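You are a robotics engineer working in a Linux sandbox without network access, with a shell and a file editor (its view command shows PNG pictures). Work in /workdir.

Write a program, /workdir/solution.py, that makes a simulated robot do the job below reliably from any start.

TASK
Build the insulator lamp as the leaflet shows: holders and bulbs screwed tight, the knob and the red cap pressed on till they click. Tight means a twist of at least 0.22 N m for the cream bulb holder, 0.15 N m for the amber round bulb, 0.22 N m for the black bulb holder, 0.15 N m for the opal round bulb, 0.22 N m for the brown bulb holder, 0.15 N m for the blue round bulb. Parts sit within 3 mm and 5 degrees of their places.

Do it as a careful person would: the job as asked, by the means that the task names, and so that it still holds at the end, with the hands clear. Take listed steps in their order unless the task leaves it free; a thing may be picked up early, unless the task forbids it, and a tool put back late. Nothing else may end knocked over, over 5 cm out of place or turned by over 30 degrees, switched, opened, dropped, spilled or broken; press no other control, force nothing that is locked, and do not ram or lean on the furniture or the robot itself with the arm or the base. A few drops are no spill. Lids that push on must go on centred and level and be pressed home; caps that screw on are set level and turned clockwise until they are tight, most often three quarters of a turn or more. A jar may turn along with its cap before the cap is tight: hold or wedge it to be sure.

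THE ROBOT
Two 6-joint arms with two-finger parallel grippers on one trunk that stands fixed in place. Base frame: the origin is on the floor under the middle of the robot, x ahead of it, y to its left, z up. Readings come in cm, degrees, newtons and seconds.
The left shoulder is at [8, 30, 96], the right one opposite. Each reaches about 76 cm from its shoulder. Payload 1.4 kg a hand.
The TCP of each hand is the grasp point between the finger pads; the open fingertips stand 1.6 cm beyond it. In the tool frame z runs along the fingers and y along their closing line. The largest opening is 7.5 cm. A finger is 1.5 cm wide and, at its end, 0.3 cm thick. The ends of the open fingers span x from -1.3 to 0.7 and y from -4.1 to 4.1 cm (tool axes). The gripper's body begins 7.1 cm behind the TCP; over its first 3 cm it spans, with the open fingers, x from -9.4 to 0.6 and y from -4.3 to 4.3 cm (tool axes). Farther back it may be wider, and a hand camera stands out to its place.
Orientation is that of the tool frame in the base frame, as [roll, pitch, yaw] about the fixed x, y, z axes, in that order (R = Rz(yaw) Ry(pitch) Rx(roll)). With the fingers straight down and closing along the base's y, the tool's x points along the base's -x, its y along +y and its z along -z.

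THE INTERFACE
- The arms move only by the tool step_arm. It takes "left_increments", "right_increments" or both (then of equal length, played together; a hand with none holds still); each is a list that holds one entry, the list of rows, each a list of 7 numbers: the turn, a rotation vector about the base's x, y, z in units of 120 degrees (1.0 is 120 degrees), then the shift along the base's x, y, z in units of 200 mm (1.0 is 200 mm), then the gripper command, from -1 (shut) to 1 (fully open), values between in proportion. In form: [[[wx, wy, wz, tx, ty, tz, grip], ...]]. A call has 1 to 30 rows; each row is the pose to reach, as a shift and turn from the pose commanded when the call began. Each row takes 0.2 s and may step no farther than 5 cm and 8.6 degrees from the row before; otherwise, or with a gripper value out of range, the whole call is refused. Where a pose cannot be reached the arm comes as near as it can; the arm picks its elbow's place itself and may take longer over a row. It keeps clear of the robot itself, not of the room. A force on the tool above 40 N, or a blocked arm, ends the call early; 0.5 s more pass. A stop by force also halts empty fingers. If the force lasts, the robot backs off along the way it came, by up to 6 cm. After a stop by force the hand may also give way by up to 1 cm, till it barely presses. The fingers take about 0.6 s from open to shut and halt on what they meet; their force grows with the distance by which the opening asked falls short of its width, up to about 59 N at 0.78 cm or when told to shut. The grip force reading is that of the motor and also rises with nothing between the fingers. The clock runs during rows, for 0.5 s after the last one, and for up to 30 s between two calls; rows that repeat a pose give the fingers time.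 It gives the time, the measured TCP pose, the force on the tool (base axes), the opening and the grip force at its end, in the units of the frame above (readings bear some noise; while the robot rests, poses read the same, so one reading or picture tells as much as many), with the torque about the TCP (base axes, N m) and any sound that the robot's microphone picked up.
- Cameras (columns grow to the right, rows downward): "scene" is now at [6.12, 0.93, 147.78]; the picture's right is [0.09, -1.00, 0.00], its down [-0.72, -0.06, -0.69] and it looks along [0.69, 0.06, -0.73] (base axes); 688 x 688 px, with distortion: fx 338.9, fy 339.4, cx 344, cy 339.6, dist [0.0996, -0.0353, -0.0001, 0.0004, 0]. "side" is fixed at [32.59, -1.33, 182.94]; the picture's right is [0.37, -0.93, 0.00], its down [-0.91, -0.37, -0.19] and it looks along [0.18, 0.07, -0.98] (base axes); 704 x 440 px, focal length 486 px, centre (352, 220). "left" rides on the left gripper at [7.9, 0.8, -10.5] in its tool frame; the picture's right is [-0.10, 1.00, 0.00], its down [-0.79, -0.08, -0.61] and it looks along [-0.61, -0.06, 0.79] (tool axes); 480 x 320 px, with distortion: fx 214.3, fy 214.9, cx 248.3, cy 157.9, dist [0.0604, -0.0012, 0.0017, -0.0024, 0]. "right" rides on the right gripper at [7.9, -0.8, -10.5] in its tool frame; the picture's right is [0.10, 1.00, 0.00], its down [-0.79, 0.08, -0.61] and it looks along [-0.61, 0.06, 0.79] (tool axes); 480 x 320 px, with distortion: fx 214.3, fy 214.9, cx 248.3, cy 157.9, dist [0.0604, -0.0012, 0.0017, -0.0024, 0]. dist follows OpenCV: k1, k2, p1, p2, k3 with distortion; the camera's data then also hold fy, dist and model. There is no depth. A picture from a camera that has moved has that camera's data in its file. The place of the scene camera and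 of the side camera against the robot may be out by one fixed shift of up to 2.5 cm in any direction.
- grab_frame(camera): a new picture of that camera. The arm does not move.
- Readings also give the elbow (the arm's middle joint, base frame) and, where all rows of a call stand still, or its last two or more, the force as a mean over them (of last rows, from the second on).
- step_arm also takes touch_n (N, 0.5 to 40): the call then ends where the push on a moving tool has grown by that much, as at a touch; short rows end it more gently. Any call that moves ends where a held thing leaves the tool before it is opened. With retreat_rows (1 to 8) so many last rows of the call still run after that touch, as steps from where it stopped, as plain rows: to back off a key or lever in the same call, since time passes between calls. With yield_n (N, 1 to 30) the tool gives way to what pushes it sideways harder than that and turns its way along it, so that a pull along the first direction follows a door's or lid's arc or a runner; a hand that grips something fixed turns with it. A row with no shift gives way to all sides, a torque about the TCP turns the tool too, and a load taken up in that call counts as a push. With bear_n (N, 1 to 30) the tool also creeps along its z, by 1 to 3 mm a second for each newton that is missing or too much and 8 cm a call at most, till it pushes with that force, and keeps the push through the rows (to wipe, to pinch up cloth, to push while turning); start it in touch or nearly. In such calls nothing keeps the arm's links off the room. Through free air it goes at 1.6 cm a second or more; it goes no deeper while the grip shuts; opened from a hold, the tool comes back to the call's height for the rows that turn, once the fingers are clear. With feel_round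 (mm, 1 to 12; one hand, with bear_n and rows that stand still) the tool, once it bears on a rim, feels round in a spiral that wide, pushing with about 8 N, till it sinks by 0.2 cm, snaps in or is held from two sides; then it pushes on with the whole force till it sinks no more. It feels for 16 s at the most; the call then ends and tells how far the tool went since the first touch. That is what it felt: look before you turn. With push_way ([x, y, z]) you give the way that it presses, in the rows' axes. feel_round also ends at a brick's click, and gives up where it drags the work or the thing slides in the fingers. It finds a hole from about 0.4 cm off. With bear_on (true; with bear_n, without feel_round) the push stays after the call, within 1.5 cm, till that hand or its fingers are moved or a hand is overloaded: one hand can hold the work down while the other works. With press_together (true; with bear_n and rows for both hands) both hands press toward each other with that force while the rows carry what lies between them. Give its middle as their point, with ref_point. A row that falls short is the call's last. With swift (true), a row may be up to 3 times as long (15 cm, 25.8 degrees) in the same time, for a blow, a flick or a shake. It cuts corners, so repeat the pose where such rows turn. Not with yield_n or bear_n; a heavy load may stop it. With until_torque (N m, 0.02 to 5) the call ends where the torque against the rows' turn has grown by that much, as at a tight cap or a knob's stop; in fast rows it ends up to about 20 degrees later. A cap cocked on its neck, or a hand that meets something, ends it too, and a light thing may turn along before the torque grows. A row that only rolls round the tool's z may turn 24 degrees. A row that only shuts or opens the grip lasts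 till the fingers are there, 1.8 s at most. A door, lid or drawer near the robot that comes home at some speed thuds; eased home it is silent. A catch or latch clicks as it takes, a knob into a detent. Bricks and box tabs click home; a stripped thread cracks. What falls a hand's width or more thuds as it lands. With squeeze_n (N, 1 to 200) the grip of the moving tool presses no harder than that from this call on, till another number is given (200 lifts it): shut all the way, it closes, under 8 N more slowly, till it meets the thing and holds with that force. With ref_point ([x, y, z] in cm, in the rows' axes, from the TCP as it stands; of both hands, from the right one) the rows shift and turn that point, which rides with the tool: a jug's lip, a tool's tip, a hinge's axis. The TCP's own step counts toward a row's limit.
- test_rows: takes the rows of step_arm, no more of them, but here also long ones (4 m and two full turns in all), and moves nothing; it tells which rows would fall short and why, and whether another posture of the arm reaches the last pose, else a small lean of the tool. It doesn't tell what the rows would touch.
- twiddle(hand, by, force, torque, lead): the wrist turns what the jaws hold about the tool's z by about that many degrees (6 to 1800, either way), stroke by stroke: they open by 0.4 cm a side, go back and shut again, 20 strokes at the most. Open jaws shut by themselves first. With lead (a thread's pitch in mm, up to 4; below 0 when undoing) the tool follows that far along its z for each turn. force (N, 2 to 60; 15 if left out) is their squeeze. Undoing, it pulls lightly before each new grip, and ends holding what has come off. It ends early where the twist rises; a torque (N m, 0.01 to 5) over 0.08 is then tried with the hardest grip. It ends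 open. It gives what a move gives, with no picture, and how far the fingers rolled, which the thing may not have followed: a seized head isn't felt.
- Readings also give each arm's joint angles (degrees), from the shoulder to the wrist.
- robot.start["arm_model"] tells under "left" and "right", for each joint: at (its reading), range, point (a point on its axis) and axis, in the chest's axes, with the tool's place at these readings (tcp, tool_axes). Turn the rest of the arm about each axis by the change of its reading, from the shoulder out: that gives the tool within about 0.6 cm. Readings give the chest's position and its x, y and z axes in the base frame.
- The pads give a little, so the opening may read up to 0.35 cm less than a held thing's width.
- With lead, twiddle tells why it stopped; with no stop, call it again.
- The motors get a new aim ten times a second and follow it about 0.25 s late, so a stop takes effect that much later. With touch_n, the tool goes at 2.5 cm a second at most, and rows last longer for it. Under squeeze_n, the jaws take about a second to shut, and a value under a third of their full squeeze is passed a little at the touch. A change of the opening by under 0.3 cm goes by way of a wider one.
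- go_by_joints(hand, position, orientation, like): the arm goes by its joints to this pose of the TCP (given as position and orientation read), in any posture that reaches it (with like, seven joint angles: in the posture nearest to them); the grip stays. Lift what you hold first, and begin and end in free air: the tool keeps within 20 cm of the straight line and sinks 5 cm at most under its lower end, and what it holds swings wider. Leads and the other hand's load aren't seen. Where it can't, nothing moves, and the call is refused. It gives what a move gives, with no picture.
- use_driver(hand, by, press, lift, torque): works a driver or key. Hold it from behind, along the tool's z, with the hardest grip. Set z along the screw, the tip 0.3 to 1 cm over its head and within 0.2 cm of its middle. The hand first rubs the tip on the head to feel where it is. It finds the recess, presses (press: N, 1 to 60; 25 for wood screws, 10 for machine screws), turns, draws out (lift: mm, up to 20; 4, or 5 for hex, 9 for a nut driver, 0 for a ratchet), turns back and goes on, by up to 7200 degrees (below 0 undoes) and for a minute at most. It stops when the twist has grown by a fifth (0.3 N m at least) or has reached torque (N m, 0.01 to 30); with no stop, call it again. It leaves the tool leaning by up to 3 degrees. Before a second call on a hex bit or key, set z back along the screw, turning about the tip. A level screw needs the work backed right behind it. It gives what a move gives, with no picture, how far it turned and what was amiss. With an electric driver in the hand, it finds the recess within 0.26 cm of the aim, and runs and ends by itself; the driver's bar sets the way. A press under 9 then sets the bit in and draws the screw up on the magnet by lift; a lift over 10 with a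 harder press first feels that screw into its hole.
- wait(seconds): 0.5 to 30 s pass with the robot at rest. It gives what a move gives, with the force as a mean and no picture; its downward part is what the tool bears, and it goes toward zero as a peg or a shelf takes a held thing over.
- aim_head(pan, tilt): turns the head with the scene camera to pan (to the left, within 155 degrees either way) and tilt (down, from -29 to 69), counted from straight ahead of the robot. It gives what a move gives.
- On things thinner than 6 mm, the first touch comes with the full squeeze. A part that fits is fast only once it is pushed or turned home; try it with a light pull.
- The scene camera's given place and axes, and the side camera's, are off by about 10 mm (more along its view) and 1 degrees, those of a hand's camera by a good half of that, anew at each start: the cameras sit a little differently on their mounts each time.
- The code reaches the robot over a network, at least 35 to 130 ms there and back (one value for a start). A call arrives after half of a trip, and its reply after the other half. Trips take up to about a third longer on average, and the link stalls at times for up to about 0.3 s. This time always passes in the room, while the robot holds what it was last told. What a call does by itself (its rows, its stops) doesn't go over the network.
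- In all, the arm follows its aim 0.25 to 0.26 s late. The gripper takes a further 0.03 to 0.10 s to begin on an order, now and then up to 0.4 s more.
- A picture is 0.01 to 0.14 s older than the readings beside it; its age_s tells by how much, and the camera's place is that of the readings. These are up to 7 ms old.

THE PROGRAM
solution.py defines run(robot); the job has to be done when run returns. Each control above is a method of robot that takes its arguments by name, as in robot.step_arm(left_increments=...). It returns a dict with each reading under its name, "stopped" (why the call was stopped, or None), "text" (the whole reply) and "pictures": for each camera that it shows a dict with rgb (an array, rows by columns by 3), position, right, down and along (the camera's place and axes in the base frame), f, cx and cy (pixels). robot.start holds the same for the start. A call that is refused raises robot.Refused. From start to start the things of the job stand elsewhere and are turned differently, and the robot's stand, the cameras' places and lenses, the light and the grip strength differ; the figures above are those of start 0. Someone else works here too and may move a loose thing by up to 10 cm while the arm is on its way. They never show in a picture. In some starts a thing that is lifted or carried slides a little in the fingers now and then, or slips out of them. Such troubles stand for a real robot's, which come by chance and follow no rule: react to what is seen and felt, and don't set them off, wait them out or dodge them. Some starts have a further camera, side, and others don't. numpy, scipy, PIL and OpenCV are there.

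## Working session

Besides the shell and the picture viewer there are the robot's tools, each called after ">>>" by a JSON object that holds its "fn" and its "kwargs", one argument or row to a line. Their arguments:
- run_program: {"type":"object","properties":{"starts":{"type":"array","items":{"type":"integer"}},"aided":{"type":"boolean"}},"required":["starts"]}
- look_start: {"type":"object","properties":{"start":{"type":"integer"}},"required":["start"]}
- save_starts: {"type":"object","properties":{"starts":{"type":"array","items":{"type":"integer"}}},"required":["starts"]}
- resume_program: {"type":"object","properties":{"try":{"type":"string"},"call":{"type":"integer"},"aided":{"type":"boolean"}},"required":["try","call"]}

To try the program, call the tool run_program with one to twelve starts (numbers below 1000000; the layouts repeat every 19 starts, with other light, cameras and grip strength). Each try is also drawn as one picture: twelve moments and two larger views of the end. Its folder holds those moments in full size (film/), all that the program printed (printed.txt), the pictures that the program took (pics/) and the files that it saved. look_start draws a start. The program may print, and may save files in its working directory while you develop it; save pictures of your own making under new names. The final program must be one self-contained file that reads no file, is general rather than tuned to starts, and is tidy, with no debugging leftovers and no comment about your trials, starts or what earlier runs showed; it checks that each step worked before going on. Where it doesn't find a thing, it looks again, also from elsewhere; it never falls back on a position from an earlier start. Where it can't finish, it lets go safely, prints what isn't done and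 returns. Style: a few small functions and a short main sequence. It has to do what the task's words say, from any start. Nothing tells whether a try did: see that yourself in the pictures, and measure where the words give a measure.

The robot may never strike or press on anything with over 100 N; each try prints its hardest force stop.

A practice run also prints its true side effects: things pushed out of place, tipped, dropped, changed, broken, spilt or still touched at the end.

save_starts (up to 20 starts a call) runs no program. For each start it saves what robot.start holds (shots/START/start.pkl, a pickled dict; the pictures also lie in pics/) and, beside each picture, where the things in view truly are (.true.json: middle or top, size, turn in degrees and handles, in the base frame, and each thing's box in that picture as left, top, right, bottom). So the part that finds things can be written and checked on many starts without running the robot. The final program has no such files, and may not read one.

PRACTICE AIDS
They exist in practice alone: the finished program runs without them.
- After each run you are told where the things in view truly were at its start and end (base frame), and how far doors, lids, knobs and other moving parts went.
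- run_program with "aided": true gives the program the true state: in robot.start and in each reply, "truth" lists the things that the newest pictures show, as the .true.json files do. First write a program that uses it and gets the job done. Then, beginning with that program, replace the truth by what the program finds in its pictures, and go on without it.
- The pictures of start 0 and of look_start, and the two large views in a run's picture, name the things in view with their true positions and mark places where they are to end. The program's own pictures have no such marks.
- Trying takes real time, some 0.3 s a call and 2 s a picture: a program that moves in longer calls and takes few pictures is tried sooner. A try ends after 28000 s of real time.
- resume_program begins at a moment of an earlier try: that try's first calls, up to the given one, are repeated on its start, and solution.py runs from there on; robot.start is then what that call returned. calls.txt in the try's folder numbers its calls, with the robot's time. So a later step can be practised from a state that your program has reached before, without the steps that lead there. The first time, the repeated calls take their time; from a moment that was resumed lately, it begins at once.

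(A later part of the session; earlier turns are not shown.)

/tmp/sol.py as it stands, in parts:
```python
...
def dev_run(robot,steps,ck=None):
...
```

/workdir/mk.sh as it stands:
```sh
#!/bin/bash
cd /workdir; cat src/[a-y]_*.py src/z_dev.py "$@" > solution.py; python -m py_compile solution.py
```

```bash
cd /workdir && for s in 164 165 162; do echo == $s; grep -n "CHECKPOINT\|SHIFT\|base now\|TROUBLE\|shift?" runs/022_start$s/dbg.txt | cut -c1-170; done; cat src/z_dev.py | sed -n 1,73p; cat dev/r.py dev/r0.py
```

```text
== 164
41:CHECKPOINT 0 call 31 clock 79.0
44:  shift? None inf
64:CHECKPOINT 1 call 57 clock 123.9
67:  shift? None inf
84:CHECKPOINT 2 call 81 clock 167.3
87:  shift? None inf
103:CHECKPOINT 3 call 105 clock 209.9
106:  shift? [-2.    3.46  0.  ] 5.705615441693655
107:SHIFT [-2.    3.46  0.  ] [-0.   -0.   -1.06] left cost 0.32 tilt 35 yaw -26 4.433867331559201 [53.48  4.98 74.  ]
118:   base now [51.18  7.88 74.  ] [-0.    0.    3.44] err[-0.02  0.28 -4.97] tilt 0 z 74.0 base err[-0.02  0.28]
129:SHIFT [ 2.36 -2.8   0.  ] [-0.    0.    3.35] left cost 0.17 tilt 35 yaw -27 4.433867331559201 [51.12  7.77 74.  ]
141:   base now [50.57  7.44 74.  ] [0.   0.   0.68] err[-0.03  0.24 -4.97] tilt 0 z 74.0 base err[-0.03  0.24]
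142:TROUBLE the base did not get to its place 
143:SHIFT [ 2.91 -2.48  0.  ] [0.   0.   0.67] left cost 0.17 tilt 35 yaw -24 4.433867331559201 [50.57  7.46 74.  ]
154:   base now [50.37  7.13 74.  ] [0.   0.   0.58] err[-0.13  0.23 -4.97] tilt 0 z 74.0 base err[-0.13  0.23]
155:TROUBLE the base did not get to its place 
156:SHIFT [ 3.11 -2.16  0.  ] [0.   0.   0.58] left cost 0.17 tilt 35 yaw -24 4.433867331559201 [50.38  7.13 74.  ]
167:   base now [50.64  7.25 74.  ] [0.   0.   1.95] err[-0.16  0.25 -4.97] tilt 0 z 74.0 base err[-0.16  0.25]
168:TROUBLE the base did not get to its place 
169:SHIFT [ 2.84 -2.28  0.  ] [0.   0.   1.95] left cost 0.18 tilt 35 yaw -28 4.433867331559201 [50.65  7.26 74.  ]
180:   base now [50.01  7.08 74.  ] [ 0.    0.   -0.85] err[-0.09  0.28 -4.97] tilt 0 z 74.0 base err[-0.09  0.28]
181:TROUBLE the base did not get to its place 
182:SHIFT [ 3.47 -2.11  0.  ] [ 0.    0.   -0.86] left cost 0.16 tilt 35 yaw -26 4.433867331559201 [50.02  7.09 74.  ]
193:   base now [50.28  7.22 74.  ] [0.   0.   0.71] err[-0.12  0.22 -4.97] tilt 0 z 74.0 base err[-0.12  0.22]
194:TROUBLE the base did not get to its place 
195:SHIFT [ 3.2  -2.25  0.  ] [0.   0.   0.74] left cost 0.17 tilt 35 yaw -24 4.433867331559201 [50.29  7.23 74.  ]
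208:   base now [50.3   7.28 74.  ] [0.   0.   1.22] err[-0.1   0.28 -4.97] tilt 0 z 74.0 base err[-0.1   0.28]
209:TROUBLE the base did not get to its place 
210:SHIFT [ 3.18 -2.31  0.  ] [0.   0.   1.22] left cost 0.17 tilt 35 yaw -29 4.433867331559201 [50.3   7.28 74.  ]
222:   base now [50.06  7.25 74.  ] [0.   0.   0.06] err[-0.14  0.25 -4.97] tilt 0 z 74.0 base err[-0.14  0.25]
223:TROUBLE the base did not get to its place 
224:SHIFT [ 3.42 -2.28  0.  ] [0.   0.   0.06] left cost 0.17 tilt 35 yaw -25 4.433867331559201 [50.06  7.25 74.  ]
236:   base now [50.44  7.42 74.  ] [0.   0.   1.94] err[-0.16  0.22 -4.97] tilt 0 z 74.0 base err[-0.16  0.22]
237:TROUBLE the base did not get to its place 
256:CHECKPOINT 4 call 371 clock 619.5
260:TROUBLE the brass cup is not between the fingers 
272:TROUBLE the base is not where it was 
294:CHECKPOINT 5 call 441 clock 741.5
311:CHECKPOINT 6 call 466 clock 776.6
329:CHECKPOINT 7 call 493 clock 813.6
346:CHECKPOINT 8 call 518 clock 853.3
367:CHECKPOINT 9 call 548 clock 897.6
383:CHECKPOINT 10 call 571 clock 929.4
402:CHECKPOINT 11 call 598 clock 969.2
448:CHECKPOINT 12 call 724 clock 1178.6
498:CHECKPOINT 13 call 861 clock 1407.6
546:CHECKPOINT 14 call 993 clock 1631.3
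587:CHECKPOINT 15 call 1101 clock 1802.4
627:CHECKPOINT 16 call 1207 clock 1971.9
667:CHECKPOINT end call 1309 clock 2136.2
== 165
35:CHECKPOINT 0 call 31 clock 74.8
38:  shift? None inf
58:CHECKPOINT 1 call 57 clock 121.6
61:  shift? None inf
78:CHECKPOINT 2 call 82 clock 166.1
81:  shift? None inf
97:CHECKPOINT 3 call 106 clock 208.8
100:  shift? None inf
119:CHECKPOINT 4 call 133 clock 253.3
122:  shift? None inf
141:CHECKPOINT 5 call 158 clock 302.7
144:  shift? [-4.95  4.95  0.  ] 7.00660570146169
145:SHIFT [-4.95  4.95  0.  ] [ 0.   -0.   -0.26] left cost 0.17 tilt 50 yaw -25 4.295996498310335 [57.98  4.96 74.  ]
159:   base now [53.16  9.5  74.  ] [-0.   -0.    5.06] err[ 0.06  0.1  -4.97] tilt 0 z 74.0 base err[0.06 0.1 ]
171:SHIFT [ 5.04 -4.51  0.  ] [-0.   -0.    4.79] left cost 0.20 tilt 35 yaw -25 4.433867331559201 [52.95  9.47 74.  ]
182:   base now [52.4   9.62 74.  ] [-0.   -0.    4.08] err[ 0.    0.02 -4.97] tilt 0 z 74.0 base err[0.   0.02]
183:TROUBLE the base did not get to its place 
184:SHIFT [ 5.57 -4.67  0.  ] [-0.   -0.    4.07] left cost 0.19 tilt 35 yaw -21 4.433867331559201 [52.41  9.63 74.  ]
195:   base now [51.94  9.32 74.  ] [-0.   -0.    6.43] err[ 0.04  0.02 -4.97] tilt 0 z 74.0 base err[0.04 0.02]
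196:TROUBLE the base did not get to its place 
197:SHIFT [ 6.04 -4.36  0.  ] [-0.   -0.    6.43] left cost 0.17 tilt 35 yaw -24 4.433867331559201 [51.94  9.32 74.  ]
209:   base now [51.85  9.04 74.  ] [-0.   -0.    5.56] err[-0.05  0.04 -4.97] tilt 0 z 74.0 base err[-0.05  0.04]
210:TROUBLE the base did not get to its place 
211:SHIFT [ 6.13 -4.08  0.  ] [-0.   -0.    5.56] left cost 0.17 tilt 35 yaw -24 4.433867331559201 [51.86  9.04 74.  ]
223:   base now [51.6   9.05 74.  ] [-0.  -0.   5.3] err[-0.    0.05 -4.97] tilt 0 z 74.0 base err[-0.    0.05]
224:TROUBLE the base did not get to its place 
225:SHIFT [ 6.38 -4.1   0.  ] [-0.  -0.   5.3] left cost 0.17 tilt 35 yaw -25 4.433867331559201 [51.6   9.06 74.  ]
236:   base now [51.54  9.11 74.  ] [-0.   -0.    4.55] err[ 0.04  0.01 -4.97] tilt 0 z 74.0 base err[0.04 0.01]
237:TROUBLE the base did not get to its place 
238:SHIFT [ 6.44 -4.16  0.  ] [-0.   -0.    4.53] left cost 0.17 tilt 35 yaw -25 4.433867331559201 [51.54  9.12 74.  ]
250:   base now [51.46  9.2  74.  ] [-0.   -0.    3.75] err[-0.04 -0.   -4.97] tilt 0 z 74.0 base err[-0.04 -0.  ]
251:TROUBLE the base did not get to its place 
252:SHIFT [ 6.52 -4.24  0.  ] [-0.   -0.    3.75] left cost 0.17 tilt 35 yaw -26 4.433867331559201 [51.46  9.2  74.  ]
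263:   base now [51.24  9.34 74.  ] [-0.  -0.   3.5] err[ 0.04  0.04 -4.97] tilt 0 z 74.0 base err[0.04 0.04]
264:TROUBLE the base did not get to its place 
265:SHIFT [ 6.74 -4.38  0.  ] [-0.   -0.    3.49] left cost 0.17 tilt 35 yaw -27 4.433867331559201 [51.25  9.34 74.  ]
277:   base now [50.93  9.42 74.  ] [-0.   -0.    2.98] err[ 0.03  0.02 -4.97] tilt 0 z 74.0 base err[0.03 0.02]
278:TROUBLE the base did not get to its place 
294:CHECKPOINT 6 call 417 clock 692.2
313:CHECKPOINT 7 call 443 clock 726.3
330:CHECKPOINT 8 call 467 clock 766.8
349:CHECKPOINT 9 call 495 clock 811.2
365:CHECKPOINT 10 call 518 clock 845.2
382:CHECKPOINT 11 call 541 clock 876.0
428:CHECKPOINT 12 call 667 clock 1086.1
481:CHECKPOINT 13 call 803 clock 1300.7
529:CHECKPOINT 14 call 928 clock 1516.3
571:CHECKPOINT 15 call 1034 clock 1687.6
620:CHECKPOINT 16 call 1154 clock 1870.1
659:CHECKPOINT end call 1253 clock 2030.9
== 162
38:CHECKPOINT 0 call 31 clock 82.5
41:  shift? [ 1.04 -3.86  0.  ] 5.673481472024696
42:SHIFT [ 1.04 -3.86  0.  ] [0.   0.   2.95] left cost 0.17 tilt 5 yaw -17 7.513625846641277 [40.95 17.92 74.  ]
53:   base now [42.26 14.64 74.  ] [ 0.    0.   -2.45] err[-0.04 -0.16 -4.97] tilt 0 z 74.0 base err[-0.04 -0.16]
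62:TROUBLE stopped in row 2 (left hand): the arm was blocked (forearm on something outside); the commanded pose is now the measured one 
95:SHIFT [-1.31  3.13  0.  ] [ 0.   0.  -2.4] left cost 0.12 tilt 35 yaw -22 4.433867331559201 [42.26 14.79 74.  ]
125:   base now [40.98 17.42 74.  ] [-0.   -0.    2.13] err[ 0.08 -0.18 -4.97] tilt 0 z 74.0 base err[ 0.08 -0.18]
164:CHECKPOINT 1 call 141 clock 288.6
201:CHECKPOINT 2 call 168 clock 344.7
244:CHECKPOINT 3 call 198 clock 403.2
281:CHECKPOINT 4 call 224 clock 456.3
320:CHECKPOINT 5 call 252 clock 510.3
360:CHECKPOINT 6 call 281 clock 556.7
399:CHECKPOINT 7 call 308 clock 600.1
438:CHECKPOINT 8 call 336 clock 641.3
473:CHECKPOINT 9 call 361 clock 679.6
509:CHECKPOINT 10 call 387 clock 720.7
542:CHECKPOINT 11 call 410 clock 753.5
677:CHECKPOINT 12 call 523 clock 964.7
799:CHECKPOINT 13 call 624 clock 1161.3
936:CHECKPOINT 14 call 740 clock 1372.7
1037:CHECKPOINT 15 call 821 clock 1530.0
1144:CHECKPOINT 16 call 909 clock 1681.0
1285:CHECKPOINT end call 1019 clock 1863.8


# ---- DEV harness
import pickle, time, os, glob, traceback
np.set_printoptions(precision=2,suppress=True,linewidth=200)
_LOG=open('dbg.txt','w'); _TRACE=open('trace.pkl','wb')
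def log(*a):
    _LOG.write(' '.join(map(str,a))+'\n'); _LOG.flush()
class Spy:
    def __init__(s,robot): s.r=robot; s.start=robot.start; s.Refused=robot.Refused; s.n=0; s.truth=robot.start.get('truth'); s.pics=0
    def __getattr__(s,k):
        f=getattr(s.r,k)
        def g(**kw):
            r=f(**kw); s.n+=1
            pickle.dump((s.n,k,kw,{a:b for a,b in r.items() if a not in('pictures','text','truth','arm_model')},k=='grab_frame' and camera_pose(r['pictures'][kw['camera']])),_TRACE); _TRACE.flush()
            if k=='grab_frame':
                s.truth=r.get('truth'); s.pic=r['pictures'][kw['camera']]; s.pics+=1
            else:
                ex=[l for l in r['text'].split('\n') if l.strip() and not l.startswith(('stops so far','clock','left_','right_','chest','head','left joints','right joints')) and 'torque grew' not in l]
                if ex: log(f'   #{s.n} >',' / '.join(ex)[:300])
            return r
        return g
def state(arm):
    return f"#{arm.cell.robot.n} t{arm.cell.reply['clock']:.0f} F{arm.reading('force')} T{arm.reading('wrist_torque')} w{arm.reading('width')} g{arm.reading('gripper_force')}"
def short(n): return n.replace(' bulb holder',' holder').replace(' round','').replace('oak lamp ','')
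def truth_of(cell,name,near):
    c=[t for t in cell.robot.truth or [] if short(t['name'])==name]
    return min(c,key=lambda t:norm(np.array(t['centre'])-near)) if c else None
def tr(cell,part):
    t=truth_of(cell,part.name,part.foot()); b=truth_of(cell,'base',part.foot())
    if not t: return ''
    e=apply(part.pose(),part.shape.centre)-t['centre']
    return f"err{e} tilt {t['tilt']} z {t['foot_top_z'][0]}"+(f" base err{cell.base.foot()[:2]-b['centre'][:2]}" if b else '')
def tilt_yaw(T): v=T[:3,1]; yaw=np.degrees(np.arctan2(-v[0],v[1])); return 'tilt %.0f yaw %.0f'%(np.degrees(np.arctan2(T[:2,2]@[np.cos(yaw*DEG),np.sin(yaw*DEG)],-T[2,2])),yaw)
def snap(view,name,s=2):
    im=cv2.resize(np.clip(view.rgb,0,255).astype(np.uint8),None,fx=s,fy=s,interpolation=cv2.INTER_CUBIC)
    for t in view.things:
        m,sp,sh=view.outline(t,t.pose())
        for u,v in (view.project(apply(inv(view.camera.pose())@t.pose(),m))+.5)*s-.5: cv2.circle(im,(int(round(u)),int(round(v))),0,(255,0,255),-1)
    cv2.imwrite(name+'.jpg',im[:,:,::-1])
def qs(view): return ' '.join('%s%.0f'%(t.name[0]+t.kind[0],f.quality*100) for t,f in view.fits.items() if t.parent or t.name=='base')+' n%d'%len(view.fits)
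def dev_held(arm,view,o,q,better):
    part=arm.held; d=inv(o)@part.origin; cell=arm.cell; snap(view,f'v{cell.robot.n}')
    log(f'  held #{cell.robot.n} q %.2f/%.2f'%(q,better),'moved',d[:3,3],rotvec(d)[:2],'axis',part.pose()[:2,2]/DEG,tr(cell,part),qs(view))
def dev_look(arm,view,part):
    cell=arm.cell; snap(view,f'v{cell.robot.n}'); f=view.fits.get(part)
    log(f'  look #{cell.robot.n}',f and 'q %.2f m %.2f s %.2f'%(f.quality,merit(view,part,f),f.share),part.origin[:3,3],tr(cell,part),qs(view))
DROP={}; STEP=[0]
def dev_lifted(arm):
    if DROP.pop(STEP[0],None) is not None:
        log('DEV DROP',arm.held.name); o=arm.opening; arm.opening=7.5; arm.cell.call('step_arm',**{arm.side+'_increments':[[[0,0,0,0,0,0,1.0]]]}); arm.cell.call('wait',seconds=1); arm.jaws(0)
CLASSES=('Cell','Arm','Thing','Frame','Camera','Wrist','Belief','Round','Block','Bench','Step')
def checkpoint(cell,name):
    robot=cell.robot; cell.robot=None; rep=cell.reply; cell.reply={k:v for k,v in rep.items() if k!='pictures'}
    class P(pickle.Pickler):
        def persistent_id(s,o):
            return o.__name__ if isinstance(o,type) and globals().get(o.__name__) is o and o.__name__ in CLASSES else None
    with open(f'ck_{name}_{robot.n}.pkl','wb') as f: P(f).dump((robot.n,cell))
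    cell.robot=robot; cell.reply=rep; log('CHECKPOINT',name,'call',robot.n,'clock',rep['clock'])
def restore(robot,path):
    class U(pickle.Unpickler):
        def persistent_load(s,n): return globals()[n]
    robot.n,cell=U(open(path,'rb')).load(); cell.robot=robot; log('restored',cell.reply['clock'],robot.start.get('clock')); return cell
def dev_run(robot,steps,ck=None):
    pickle.dump({k:v for k,v in robot.start.items()},open('start.pkl','wb')); robot=Spy(robot); t0=time.time()
    try:
        if ck: cell=restore(robot,ck)
        else: cell=Cell(robot); persist(cell,survey); log(cell.arms[0].wrist.errors[:6],cell.arms[1].wrist.errors[:6])
        for k in steps:
            STEP[0]=k; log('======',k,STEPS[k],'real %.0f'%(time.time()-t0)); checkpoint(cell,k)
            if not persist(cell,do_step,STEPS[k]): print('FAILED',k); log('FAILED',k); break
        checkpoint(cell,'end'); persist(cell,clear_hands); snap(cell.glance(),'end'); log('END',cell.reply['clock'],'real %.0f'%(time.time()-t0))
    except Exception: log(traceback.format_exc()); print('CRASH')
def run(robot):
    b=[t['centre'][:2] for t in robot.start['truth'] if 'base' in t['name']][0]
    for at,steps in {(48.3,-1.6):(11,14),(57,0):(12,15)}.items():
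        if norm(np.array(at)-b)<0.7: DROP.update({k:1 for k in steps})
    dev_run(robot,range(17))
def run(robot):
    dev_run(robot,range(17))
```

```bash
cd /workdir && ls runs/022_start165/ck_5* runs/022_start164/ck_3* && cat > dev/x31.py <<'E'
def run(robot):
    k,ck=((5,'/workdir/runs/022_start165/ck_5_158.pkl') if robot.start['clock']>260 else (3,'/workdir/runs/022_start164/ck_3_105.pkl'))
    dev_run(robot,[k],ck)
E
./mk.sh dev/x31.py
```

```text
runs/022_start164/ck_3_105.pkl
runs/022_start165/ck_5_158.pkl
```

>>> {"fn": "resume_program", "kwargs": {
  "try": "022_start165",
  "call": 158,
  "aided": true
}}

```text
start 165: the program ran to its end; ended at 685 s after 237 calls; force stops 1, the hardest at 40 N; side effects: il rack was pushed out of place; picture: runs/024_start165/film.png
truly, at the start (base frame, cm): oak lamp base middle [58.0, 5.0, 81.5], turned -90.0 degrees; brass cup middle [58.0, 25.0, 74.6], turned -78.0 degrees; brown insulator middle [42.7, 27.6, 75.8], turned -116.0 degrees; brass cup middle [53.9, 42.9, 74.6], turned -115.0 degrees; white insulator middle [51.0, 29.2, 75.8], turned -98.0 degrees; steel collar middle [42.6, 4.0, 74.7], turned 1.0 degrees; green insulator middle [42.7, 18.2, 75.8], turned 143.0 degrees; brass cup middle [38.3, 35.3, 74.6], turned 166.0 degrees; copper sleeve middle [40.3, -5.7, 75.4], turned -138.0 degrees; white insulator middle [58.4, 32.4, 75.8], turned 115.0 degrees; cream bulb holder middle [43.5, -11.6, 76.5], turned -168.0 degrees; amber round bulb middle [46.6, -31.8, 77.8], turned -50.0 degrees; black bulb holder middle [72.6, -0.8, 76.5], turned -137.0 degrees; opal round bulb middle [73.8, -17.1, 77.8], turned 81.0 degrees; brown bulb holder middle [39.0, -36.4, 76.5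], turned 38.0 degrees; blue round bulb middle [48.3, -23.2, 77.8], turned 5.0 degrees
truly, at the end (base frame, cm): oak lamp base middle [45.7, -24.0, 81.5], turned -9.0 degrees; brass cup middle [56.0, -24.1, 78.8], turned 34.0 degrees; brown insulator middle [35.9, -21.2, 81.2], turned 121.0 degrees; brass cup middle [35.9, -21.1, 78.8], turned -65.0 degrees; white insulator middle [51.0, 29.2, 75.8], turned -98.0 degrees; steel collar middle [42.6, 3.9, 74.7], turned 0.0 degrees; green insulator middle [41.4, 17.7, 75.8], turned 125.0 degrees; brass cup middle [46.0, -22.7, 78.8], turned -107.0 degrees; copper sleeve middle [40.3, -5.7, 75.4], turned -138.0 degrees; white insulator middle [58.4, 32.4, 75.8], turned 115.0 degrees; cream bulb holder middle [43.0, -13.9, 76.5], turned 150.0 degrees; amber round bulb middle [47.4, -35.7, 75.9], turned -172.0 degrees; black bulb holder middle [41.8, 9.6, 76.5], turned -127.0 degrees; opal round bulb middle [73.8, -17.1, 77.8], turned 81.0 degrees; brown bulb holder middle [39.0, -36.4, 76.5], turned 38.0 degrees; blue round bulb middle [57.8, -40.1, 75.9], turned -27.0 degrees
Trouble: stopped in row 1 (right hand): the arm was blocked; the commanded pose is now the measured one
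Trouble: stopped in row 1 (right hand): the arm was blocked; the commanded pose is now the measured one
Trouble: stopped in row 1 (right hand): the arm was blocked; the commanded pose is now the measured one
Trouble: stopped in row 1 (right hand): the arm was blocked; the commanded pose is now the measured one
Trouble: stopped in row 1 (right hand): the arm was blocked; the commanded pose is now the measured one
Trouble: stopped in row 1 (right hand): the arm was blocked; the commanded pose is now the measured one
Trouble: stopped in row 1 (right hand): the arm was blocked; the commanded pose is now the measured one
Trouble: stopped in row 1 (right hand): the arm was blocked; the commanded pose is now the measured one
Trouble: stopped in row 20 (right hand): the force on the tool passed its limit at 40 N (the readings are from after the stop); the commanded pose is now the measured one
```

```bash
cd /workdir && cut -c1-230 runs/024_start165/dbg.txt | head -120
```

```text
restored 302.7 302.8
====== 5 Step(name='brown insulator', peg='short rod', seat=1.2) real 0
CHECKPOINT 5 call 158 clock 302.7
  endangered black holder [72.71 -0.98 74.  ] inf
  aside? black holder inf 10
  shift? [-4.95  4.95  0.  ] 7.00660570146169
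SHIFT [-4.95  4.95  0.  ] [ 0.   -0.   -0.26] left cost 0.17 tilt 50 yaw -25 4.295996498310335 [57.98  4.96 74.  ]
  moving [0.1  0.08 0.06]
   drag 0.00 [0. 0.] 4 4 [-3.58  0.03] [ 0.01 -0.22  0.13] [-0.15 -0.15 -0.07] #167 t319 F[ 2.4 -0.4 -1.1] T[ 0.06  0.54 -0.22] w0.94 g52.1
   drag 0.10 [-0.01  0.54] 7 7 [-6.9  -0.23] [0.17 0.07 0.21] [-0.66 -1.23 -0.03] #168 t319 F[  5.6  -4.4 -10.9] T[-0.17  0.13  0.05] w0.94 g52.0
   drag 0.20 [-1.67  1.6 ] 9 9 [-5.28 -0.49] [-0.04  0.15  0.32] [-0.96 -2.51 -0.58] #169 t320 F[  8.   -6.8 -11.1] T[0.17 0.07 0.04] w0.94 g52.0
   drag 0.20 [-4.04  3.71] 12 12 [-2.26 -1.67] [-0.29  0.53  0.26] [-0.61 -1.69 -0.07] #170 t321 F[ 7.4 -5.4 -9.9] T[-0.02  0.41 -0.08] w0.94 g51.9
   drag 0.20 [-5.79  4.87] 15 14 [-2.88 -1.64] [-0.5   0.76  0.2 ] [-0.54 -1.18  0.17] #171 t322 F[  4.5  -4.2 -11.6] T[-0.06  0.15  0.08] w0.94 g52.0
   drag 0.31 [-7.02  5.43] 16 15 [-3.33 -1.49] [-1.1   1.31  0.24] [-0.24 -0.55  0.09] #172 t323 F[  6.9  -6.5 -11.9] T[-0.08  0.17  0.09] w0.94 g52.6
   drag 0.41 [-7.97  5.88] 16 16 [-4.05 -1.56] [-1.9   1.96  0.27] [-0.11 -0.3   0.19] #173 t323 F[  7.3  -6.1 -12.8] T[-0.02  0.15  0.17] w0.94 g52.0
   drag 0.51 [-8.17  5.94] 16 16 [-4.02 -1.45] [-2.48  2.56  0.24] [-0.02  0.2   0.35] #174 t324 F[  7.6  -5.8 -14.1] T[-0.06 -0.07  0.11] w0.92 g51.4
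   drag 0.61 [-8.14  5.74] 16 16 [-4.75 -1.24] [-3.04  3.02  0.22] [0.15 0.23 0.41] #175 t325 F[  6.4  -5.2 -12. ] T[-0.1   0.27 -0.03] w0.94 g52.0
   drag 0.71 [-7.95  5.62] 16 16 [-5.07 -1.06] [-3.44  3.3   0.29] [ 0.22 -0.03  0.17] #176 t326 F[  5.9  -4.9 -11.4] T[ 0.06  0.27 -0.06] w0.94 g51.7
   drag 0.81 [-7.99  6.04] 16 16 [-4.7  -1.45] [-4.09  4.06  0.18] [0.31 0.57 0.82] #177 t327 F[  5.4  -5.5 -12.4] T[-0.02  0.16  0.02] w0.92 g51.3
   drag 0.92 [-7.66  5.81] 16 16 [-5.72 -0.96] [-4.52  4.53  0.27] [0.11 0.11 0.46] #178 t327 F[  7.1  -4.8 -10.7] T[ 0.09  0.44 -0.05] w0.94 g52.1
   drag 1.00 [-7.48  5.65] 16 16 [-5.33 -1.17] [-4.76  4.74  0.22] [0.25 0.05 0.41] #179 t328 F[  6.1  -5.1 -12.9] T[ 0.1   0.22 -0.06] w0.94 g52.1
  find base 0.52 0.84 [53.16  9.46 73.99] [52.16  9.45 74.  ]
   base now [53.16  9.47 74.  ] [-0.   -0.    5.57] err[ 0.06  0.07 -4.97] tilt 0 z 74.0 base err[0.06 0.07]
  aside? black holder 5.1082305957035095 12
PICK black holder right [72.69 -0.97 74.  ] cost 5.11 tilt 65 yaw 35
  look #187 q 0.68 m 0.75 s 0.69 [72.42 -0.9  74.  ] err[-0.18 -0.1   0.  ] tilt 0 z 74.0 base err[0.06 0.07]  n1
  at [ 0.03 -0.05 -0.26] 0.81 e22 #192 t361 F[-0.3 -0.2  0.2] T[-0.01 -0.03 -0.02] w4.98 g0.2
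  held #195 q 0.81/0.81 moved [ 0.01  0.   -0.04] [0.05 1.05] axis [1.97 1.07] err[-0.11 -0.05 -0.11] tilt 1 z 78.6 base err[0.06 0.07]  n0
SET DOWN black holder [42. 10. 74.] [0. 0. 1.] cost 0.02 7 True tilt 59 yaw 45
  held #197 q 0.79/0.79 moved [ 0.03 -0.   -0.01] [-0.13 -0.14] axis [4.1  4.98] err[-0.06  0.17  0.05] tilt 5 z 81.1 base err[-0.15  0.09] rc86 bc63 bb58 bk91 n7
  held #199 q 0.69/0.69 moved [ 0.01 -0.   -0.01] [-0.05 -0.14] axis [4.55 5.19] err[-0.03  0.18 -0.02] tilt 6 z 77.3 base err[-0.16  0.05] bc76 bb70 bk54 bc54 n7
  down [41.82  9.77 74.16] [0.09 0.08 0.99] [-0.33 -0.2   0.3  -0.03 -0.04 -0.11] #201 t374 F[-0.2 -0.6  0.4] T[-0.04  0.02  0.01] w3.67 g52.2
  look #205 q 0.79 m 0.85 s 0.72 [41.74  9.71 74.  ] err[-0.16  0.11  0.  ] tilt 0 z 74.0 base err[-0.16  0.03] rc79 bc62 bc71 bb73 bk77 bc67 n11
SHIFT [ 5.05 -4.47  0.  ] [-0.   -0.    5.46] right cost 0.26 tilt 50 yaw 35 4.295996498310335 [52.94  9.43 74.  ]
   drag 0.00 [0. 0.] 4 4 [-3.58  0.08] [0.1  0.01 0.16] [ 0.29 -0.15 -0.05] #213 t388 F[-4.1 -2.8 -3.8] T[-0.02 -0.3  -0.07] w0.92 g52.1
   drag 0.10 [-0.25 -0.02] 7 7 [-5.64  0.25] [ 0.19 -0.03  0.29] [ 0.31 -0.39 -0.2 ] #214 t388 F[-4.  -1.9 -6.4] T[ 0.19 -0.38 -0.04] w0.92 g52.6
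   drag 0.21 [ 0.58 -1.12] 8 8 [-6.16  1.61] [ 0.32 -0.16  0.24] [-0.03 -0.14 -0.17] #215 t389 F[-5.8 -0.2 -5.4] T[-0.13 -0.25  0.01] w0.94 g51.8
   drag 0.21 [ 2.38 -3.07] 11 8 [-7.11  4.19] [ 0.41 -0.27  0.23] [-0.24 -0.17 -0.3 ] #216 t390 F[-10.1   0.2  -6. ] T[ 0.21 -0.31 -0.06] w0.92 g51.6
   #217 > stopped in row 1 (right hand): the arm was blocked; the commanded pose is now the measured one
TROUBLE stopped in row 1 (right hand): the arm was blocked; the commanded pose is now the measured one 
SHIFT [ 4.89 -4.49  0.  ] [-0.   -0.    5.62] right cost 0.26 tilt 50 yaw 36 4.295996498310335 [53.1   9.45 74.  ]
   drag 0.00 [0. 0.] 4 4 [-3.56  0.07] [0.11 0.04 0.2 ] [ 0.24 -0.19 -0.13] #232 t417 F[-2.8 -2.8 -4.7] T[ 0.35 -0.12 -0.05] w0.94 g52.3
   drag 0.10 [-0.27 -0.1 ] 7 7 [-5.63  0.15] [ 0.26 -0.03  0.32] [ 0.43 -0.42 -0.33] #233 t418 F[ 0.1  1.2 -6.5] T[ 0.23 -0.19 -0.05] w0.94 g51.6
   drag 0.21 [ 0.38 -1.19] 8 8 [-5.83  1.5 ] [ 0.34 -0.15  0.2 ] [ 0.14 -0.27 -0.48] #234 t419 F[-5.8 -0.7 -7.4] T[ 0.03 -0.15 -0.21] w0.94 g52.2
   drag 0.21 [ 2.14 -3.15] 11 8 [-6.38  3.86] [ 0.44 -0.28  0.21] [-0.08 -0.19 -0.54] #235 t420 F[-7.8  2.4 -6.6] T[-0.03 -0.16 -0.21] w0.94 g52.1
   #236 > stopped in row 1 (right hand): the arm was blocked; the commanded pose is now the measured one
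TROUBLE stopped in row 1 (right hand): the arm was blocked; the commanded pose is now the measured one 
SHIFT [ 4.88 -4.5   0.  ] [-0.   -0.    5.63] right cost 0.26 tilt 50 yaw 36 4.295996498310335 [53.1   9.46 74.  ]
   drag 0.00 [0. 0.] 4 4 [-3.55  0.1 ] [0.03 0.1  0.16] [ 0.35 -0.12 -0.07] #251 t448 F[-3.6 -3.1 -3.6] T[ 0.44 -0.14  0.02] w0.92 g51.7
   drag 0.10 [-0.08 -0.25] 7 7 [-5.58  0.54] [ 0.26 -0.08  0.24] [ 0.36 -0.23 -0.35] #252 t449 F[-3.6 -1.7 -5.8] T[ 0.27 -0.17 -0.08] w0.92 g51.9
   drag 0.21 [ 0.57 -1.23] 8 8 [-6.18  1.76] [ 0.38 -0.17  0.27] [ 0.2  -0.12 -0.23] #253 t450 F[-3.   1.5 -7.2] T[ 0.28 -0.17 -0.03] w0.94 g52.0
   drag 0.21 [ 2.22 -3.15] 11 8 [-6.75  4.33] [ 0.48 -0.33  0.28] [ 0.04 -0.12 -0.48] #254 t450 F[-4.4  3.9 -7.8] T[ 0.06 -0.11 -0.13] w0.92 g52.1
   drag 0.21 [ 3.62 -4.68] 13 8 [-7.07  6.11] [ 0.52 -0.42  0.19] [-0.07 -0.08 -0.46] #255 t451 F[-9.8  2.8 -6.5] T[0.1  0.02 0.02] w0.92 g51.8
   #256 > stopped in row 1 (right hand): the arm was blocked; the commanded pose is now the measured one
TROUBLE stopped in row 1 (right hand): the arm was blocked; the commanded pose is now the measured one 
SHIFT [ 4.87 -4.5   0.  ] [-0.   -0.    5.62] right cost 0.26 tilt 50 yaw 36 4.295996498310335 [53.11  9.46 74.  ]
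  moving [ 0.1  -0.19 -0.01]
   drag 0.00 [0. 0.] 4 4 [-3.54  0.08] [0.09 0.06 0.22] [ 0.29 -0.15 -0.05] #272 t479 F[-1.5 -2.7 -4.6] T[ 0.37 -0.2   0.04] w0.94 g52.0
   drag 0.10 [-0.22 -0.15] 7 7 [-5.63  0.33] [ 0.28 -0.15  0.17] [ 0.05  0.05 -0.23] #273 t480 F[-6.5 -4.7 -6. ] T[ 0.33 -0.21 -0.04] w0.94 g52.1
   drag 0.21 [ 0.38 -0.94] 8 8 [-6.83  1.45] [ 0.42 -0.25  0.35] [ 0.18 -0.11 -0.43] #274 t480 F[ 0.1  3.7 -6.5] T[-0.18 -0.05 -0.19] w0.94 g51.7
   drag 0.21 [ 1.93 -2.64] 10 8 [-6.95  3.58] [ 0.47 -0.37  0.19] [-0.1  -0.07 -0.46] #275 t481 F[-7.5  0.2 -6.3] T[ 0.02 -0.2  -0.2 ] w0.94 g52.1
   drag 0.21 [ 3.37 -4.07] 12 8 [-7.3   5.38] [ 0.51 -0.44  0.17] [-0.26 -0.07 -0.51] #276 t482 F[-9.3  0.8 -6.3] T[ 0.25 -0.11 -0.06] w0.94 g51.9
   drag 0.31 [ 4.7  -5.33] 14 7 [-6.6   7.13] [ 0.64 -0.61  0.12] [-0.49  0.02 -0.57] #277 t483 F[-12.3   2.2  -5.2] T[ 0.02 -0.17 -0.19] w0.94 g51.8
   #278 > stopped in row 1 (right hand): the arm was blocked; the commanded pose is now the measured one
TROUBLE stopped in row 1 (right hand): the arm was blocked; the commanded pose is now the measured one 
SHIFT [ 4.55 -4.18  0.  ] [-0.   -0.    5.62] right cost 0.26 tilt 50 yaw 36 4.295996498310335 [53.43  9.13 74.  ]
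   drag 0.00 [0. 0.] 4 4 [-3.59  0.07] [0.12 0.01 0.2 ] [ 0.18 -0.12 -0.12] #293 t510 F[ 2.  0. -4.] T[ 0.12 -0.09 -0.08] w0.94 g52.3
   drag 0.11 [-0.3  -0.03] 7 7 [-5.9   0.14] [ 0.3  -0.15  0.28] [ 0.24 -0.19 -0.32] #294 t511 F[ 0.1  0.5 -6.2] T[ 0.27 -0.06 -0.02] w0.94 g52.2
   drag 0.22 [ 0.23 -0.84] 8 7 [-5.58  1.22] [ 0.39 -0.26  0.25] [-0.04 -0.03 -0.47] #295 t512 F[-1.5  1.9 -5.5] T[-0.03  0.1  -0.03] w0.94 g52.0
   drag 0.22 [ 1.82 -2.57] 10 8 [-7.24  3.38] [ 0.51 -0.37  0.29] [-0.09 -0.07 -0.64] #296 t513 F[-3.5  3.2 -6.8] T[ 0.21 -0.1  -0.06] w0.94 g52.2
   #297 > stopped in row 1 (right hand): the arm was blocked; the commanded pose is now the measured one
TROUBLE stopped in row 1 (right hand): the arm was blocked; the commanded pose is now the measured one 
SHIFT [ 4.53 -4.16  0.  ] [-0.   -0.    5.61] right cost 0.26 tilt 50 yaw 36 4.295996498310335 [53.46  9.12 74.  ]
   drag 0.00 [0. 0.] 4 4 [-3.55  0.07] [ 0.12 -0.04  0.16] [ 0.23 -0.08 -0.15] #312 t541 F[-3.  -2.4 -5.1] T[ 0.36 -0.17 -0.01] w0.92 g52.1
   drag 0.11 [-0.3  0.1] 7 7 [-5.79  0.09] [ 0.19 -0.07  0.22] [ 0.44 -0.03 -0.12] #313 t542 F[-3.6 -2.2 -7.9] T[ 0.17 -0.23 -0.02] w0.92 g52.2
   drag 0.22 [ 0.52 -0.89] 8 8 [-6.44  1.79] [ 0.37 -0.22  0.24] [ 0.18 -0.11 -0.33] #314 t542 F[-6.  -0.7 -7.4] T[ 0.04 -0.22 -0.14] w0.92 g52.0
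   #315 > stopped in row 1 (right hand): the arm was blocked; the commanded pose is now the measured one
TROUBLE stopped in row 1 (right hand): the arm was blocked; the commanded pose is now the measured one 
SHIFT [ 4.52 -4.16  0.  ] [-0.   -0.    5.61] right cost 0.26 tilt 50 yaw 36 4.295996498310335 [53.46  9.12 74.  ]
   drag 0.00 [0. 0.] 4 4 [-3.57  0.08] [ 0.15 -0.04  0.16] [ 0.29 -0.15 -0.03] #330 t570 F[-2.6 -2.7 -2.1] T[ 0.13  0.07 -0.07] w0.94 g52.2
   drag 0.11 [-0.38  0.11] 7 7 [-5.6   0.14] [ 0.35 -0.17  0.23] [ 0.25 -0.3  -0.38] #331 t571 F[-4.8 -3.3 -5.3] T[ 0.31 -0.23 -0.11] w0.94 g52.5
   drag 0.22 [ 0.05 -0.64] 8 7 [-5.27  0.88] [ 0.42 -0.3   0.2 ] [ 0.08 -0.19 -0.55] #332 t572 F[-3.7  0.5 -6.2] T[ 0.19 -0.19 -0.1 ] w0.94 g51.8
   drag 0.22 [ 1.59 -2.25] 10 8 [-6.74  2.94] [ 0.51 -0.39  0.22] [ 0.03 -0.22 -0.62] #333 t572 F[-7.1  1.4 -6.2] T[ 0.12 -0.26 -0.16] w0.94 g51.8
   #334 > stopped in row 1 (right hand): the arm was blocked; the commanded pose is now the measured one
TROUBLE stopped in row 1 (right hand): the arm was blocked; the commanded pose is now the measured one 
SHIFT [ 4.52 -4.16  0.  ] [-0.   -0.    5.62] right cost 0.26 tilt 50 yaw 36 4.295996498310335 [53.46  9.12 74.  ]
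   drag 0.00 [0. 0.] 4 4 [-3.57  0.09] [0.14 0.01 0.17] [ 0.25 -0.32 -0.1 ] #351 t602 F[ 0.5 -0.3 -4.6] T[0.12 0.08 0.02] w0.92 g51.9
   drag 0.11 [-0.35 -0.03] 7 7 [-5.4   0.11] [ 0.35 -0.17  0.32] [ 0.42 -0.44 -0.42] #352 t602 F[ 1.4  1.  -9. ] T[ 0.37 -0.23 -0.01] w0.92 g51.9
   drag 0.22 [ 0.07 -0.78] 8 7 [-4.94  1.05] [ 0.46 -0.34  0.16] [-0.1   0.14 -0.4 ] #353 t603 F[-2.4  0.8 -6.4] T[ 0.06 -0.17 -0.14] w0.94 g51.7
   drag 0.22 [ 1.5  -2.29] 10 8 [-7.32  3.17] [ 0.57 -0.42  0.29] [-0.07 -0.09 -0.55] #354 t604 F[-1.7  5.  -8.9] T[ 0.07 -0.06 -0.07] w0.92 g51.9
   #355 > stopped in row 1 (right hand): the arm was blocked; the commanded pose is now the measured one
TROUBLE stopped in row 1 (right hand): the arm was blocked; the commanded pose is now the measured one 
PICK brown insulator left [42.81 27.86 74.  ] cost 0.02 tilt 30 yaw -6
  tight travel -0.3 of -0.2
   #356 > stopped in row 20 (right hand): the force on the tool passed its limit at 40 N (the readings are from after the stop); the commanded pose is now the measured one
TROUBLE stopped in row 20 (right hand): the force on the tool passed its limit at 40 N (the readings are from after the stop); the commanded pose is now the measured one 
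  find base 0.04 0.63 [ 45.44 -23.95  74.21] [53.36  9.09 74.  ]
  find rack 0.17 0.73 [ 63.31 -35.83  73.93] [ 57.6  -24.27  74.  ]
  doubt cream holder [ 43.49 -11.61  74.  ] 0.05 0.03
  doubt blue bulb [ 48.24 -23.23  74.  ] 0.23 0.00
  doubt amber bulb [ 46.48 -31.9   74.  ] 0.17 0.06
  found cream holder [ 42.97 -13.98  74.  ] [ 0. -0.  1.] err[-0.03 -0.08  0.  ] tilt 0 z 74.0 base err[-0.21  0.02]
  unsure amber bulb [ 47.6  -32.08  75.12] [-0.14 -0.97  0.21] err[-0.33 -0.06  0.01] tilt 79 z 72.2 base err[-0.21  0.02]
  found blue bulb [ 60.27 -37.58  75.12] [-0.59 -0.78  0.21] err[ 0.24 -0.45  0.01] tilt 78 z 72.2 base err[-0.21  0.02]
PICK brown insulator left [42.82 27.86 74.  ] cost 0.73 tilt 45 yaw 64
  moving [0.01 0.13 0.06]
  look #364 q 0.64 m 0.82 s 0.73 [42.83 27.85 74.  ] err[ 0.13  0.25 -0.  ] tilt 0 z 74.0 base err[-0.21  0.02]  n3
  unclear 0.47 #368 4
  unclear 0.47 #370 4
  at [ 0.15 -0.04  0.03] 0.68 e101 #372 t651 F[0.  0.  0.1] T[0.03 0.03 0.01] w5.63 g0.0
  held #375 q 0.75/0.75 moved [-0.11  0.02 -0.06] [0.29 2.12] axis [2.28 1.41] err[0.24 0.26 0.03] tilt 1 z 79.2 base err[-0.21  0.01]  n2
FIT Step(name='brown insulator', peg='short rod', seat=1.2) cost 0.13 tilt 47 yaw -59
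  held #378 q 0.72/0.72 moved [-0.02  0.01  0.  ] [0.06 0.12] axis [ 0.13 -0.53] err[-0.07  0.1   0.13] tilt 2 z 85.8 base err[-0.06 -0.08] rc89 bc65 bb66 bk92 bc59 n9
  held #380 q 0.70/0.70 moved [-0.01  0.01 -0.  ] [0.08 0.1 ] axis [-0.43  0.26] err[-0.06  0.17  0.18] tilt 3 z 85.4 base err[-0.06 -0.07] rc86 bc57 bb62 bk90 bc60 n9
  lined up [-0.07  0.04 -0.1 ] #381 t664 F[-0.4  1.4 -0.6] T[ 0.01 -0.01  0.01] w4.14 g51.7
   probe -0.15 0
    sink [-0.07  0.18  3.1 ] out -0.04 r 0.2 [ 0.3 -3.  -0.5] [ 0.34 -0.57]
    sink [0.02 0.05 0.56] out 0.16 r 0.0 [ 1.4 -0.2 -0.6] [-0.11  0.24]
    sink [0.05 0.03 0.16] out 0.03 r 0.0 [0.  1.9 0.8] [-0.04  0.16]
  SLID
```

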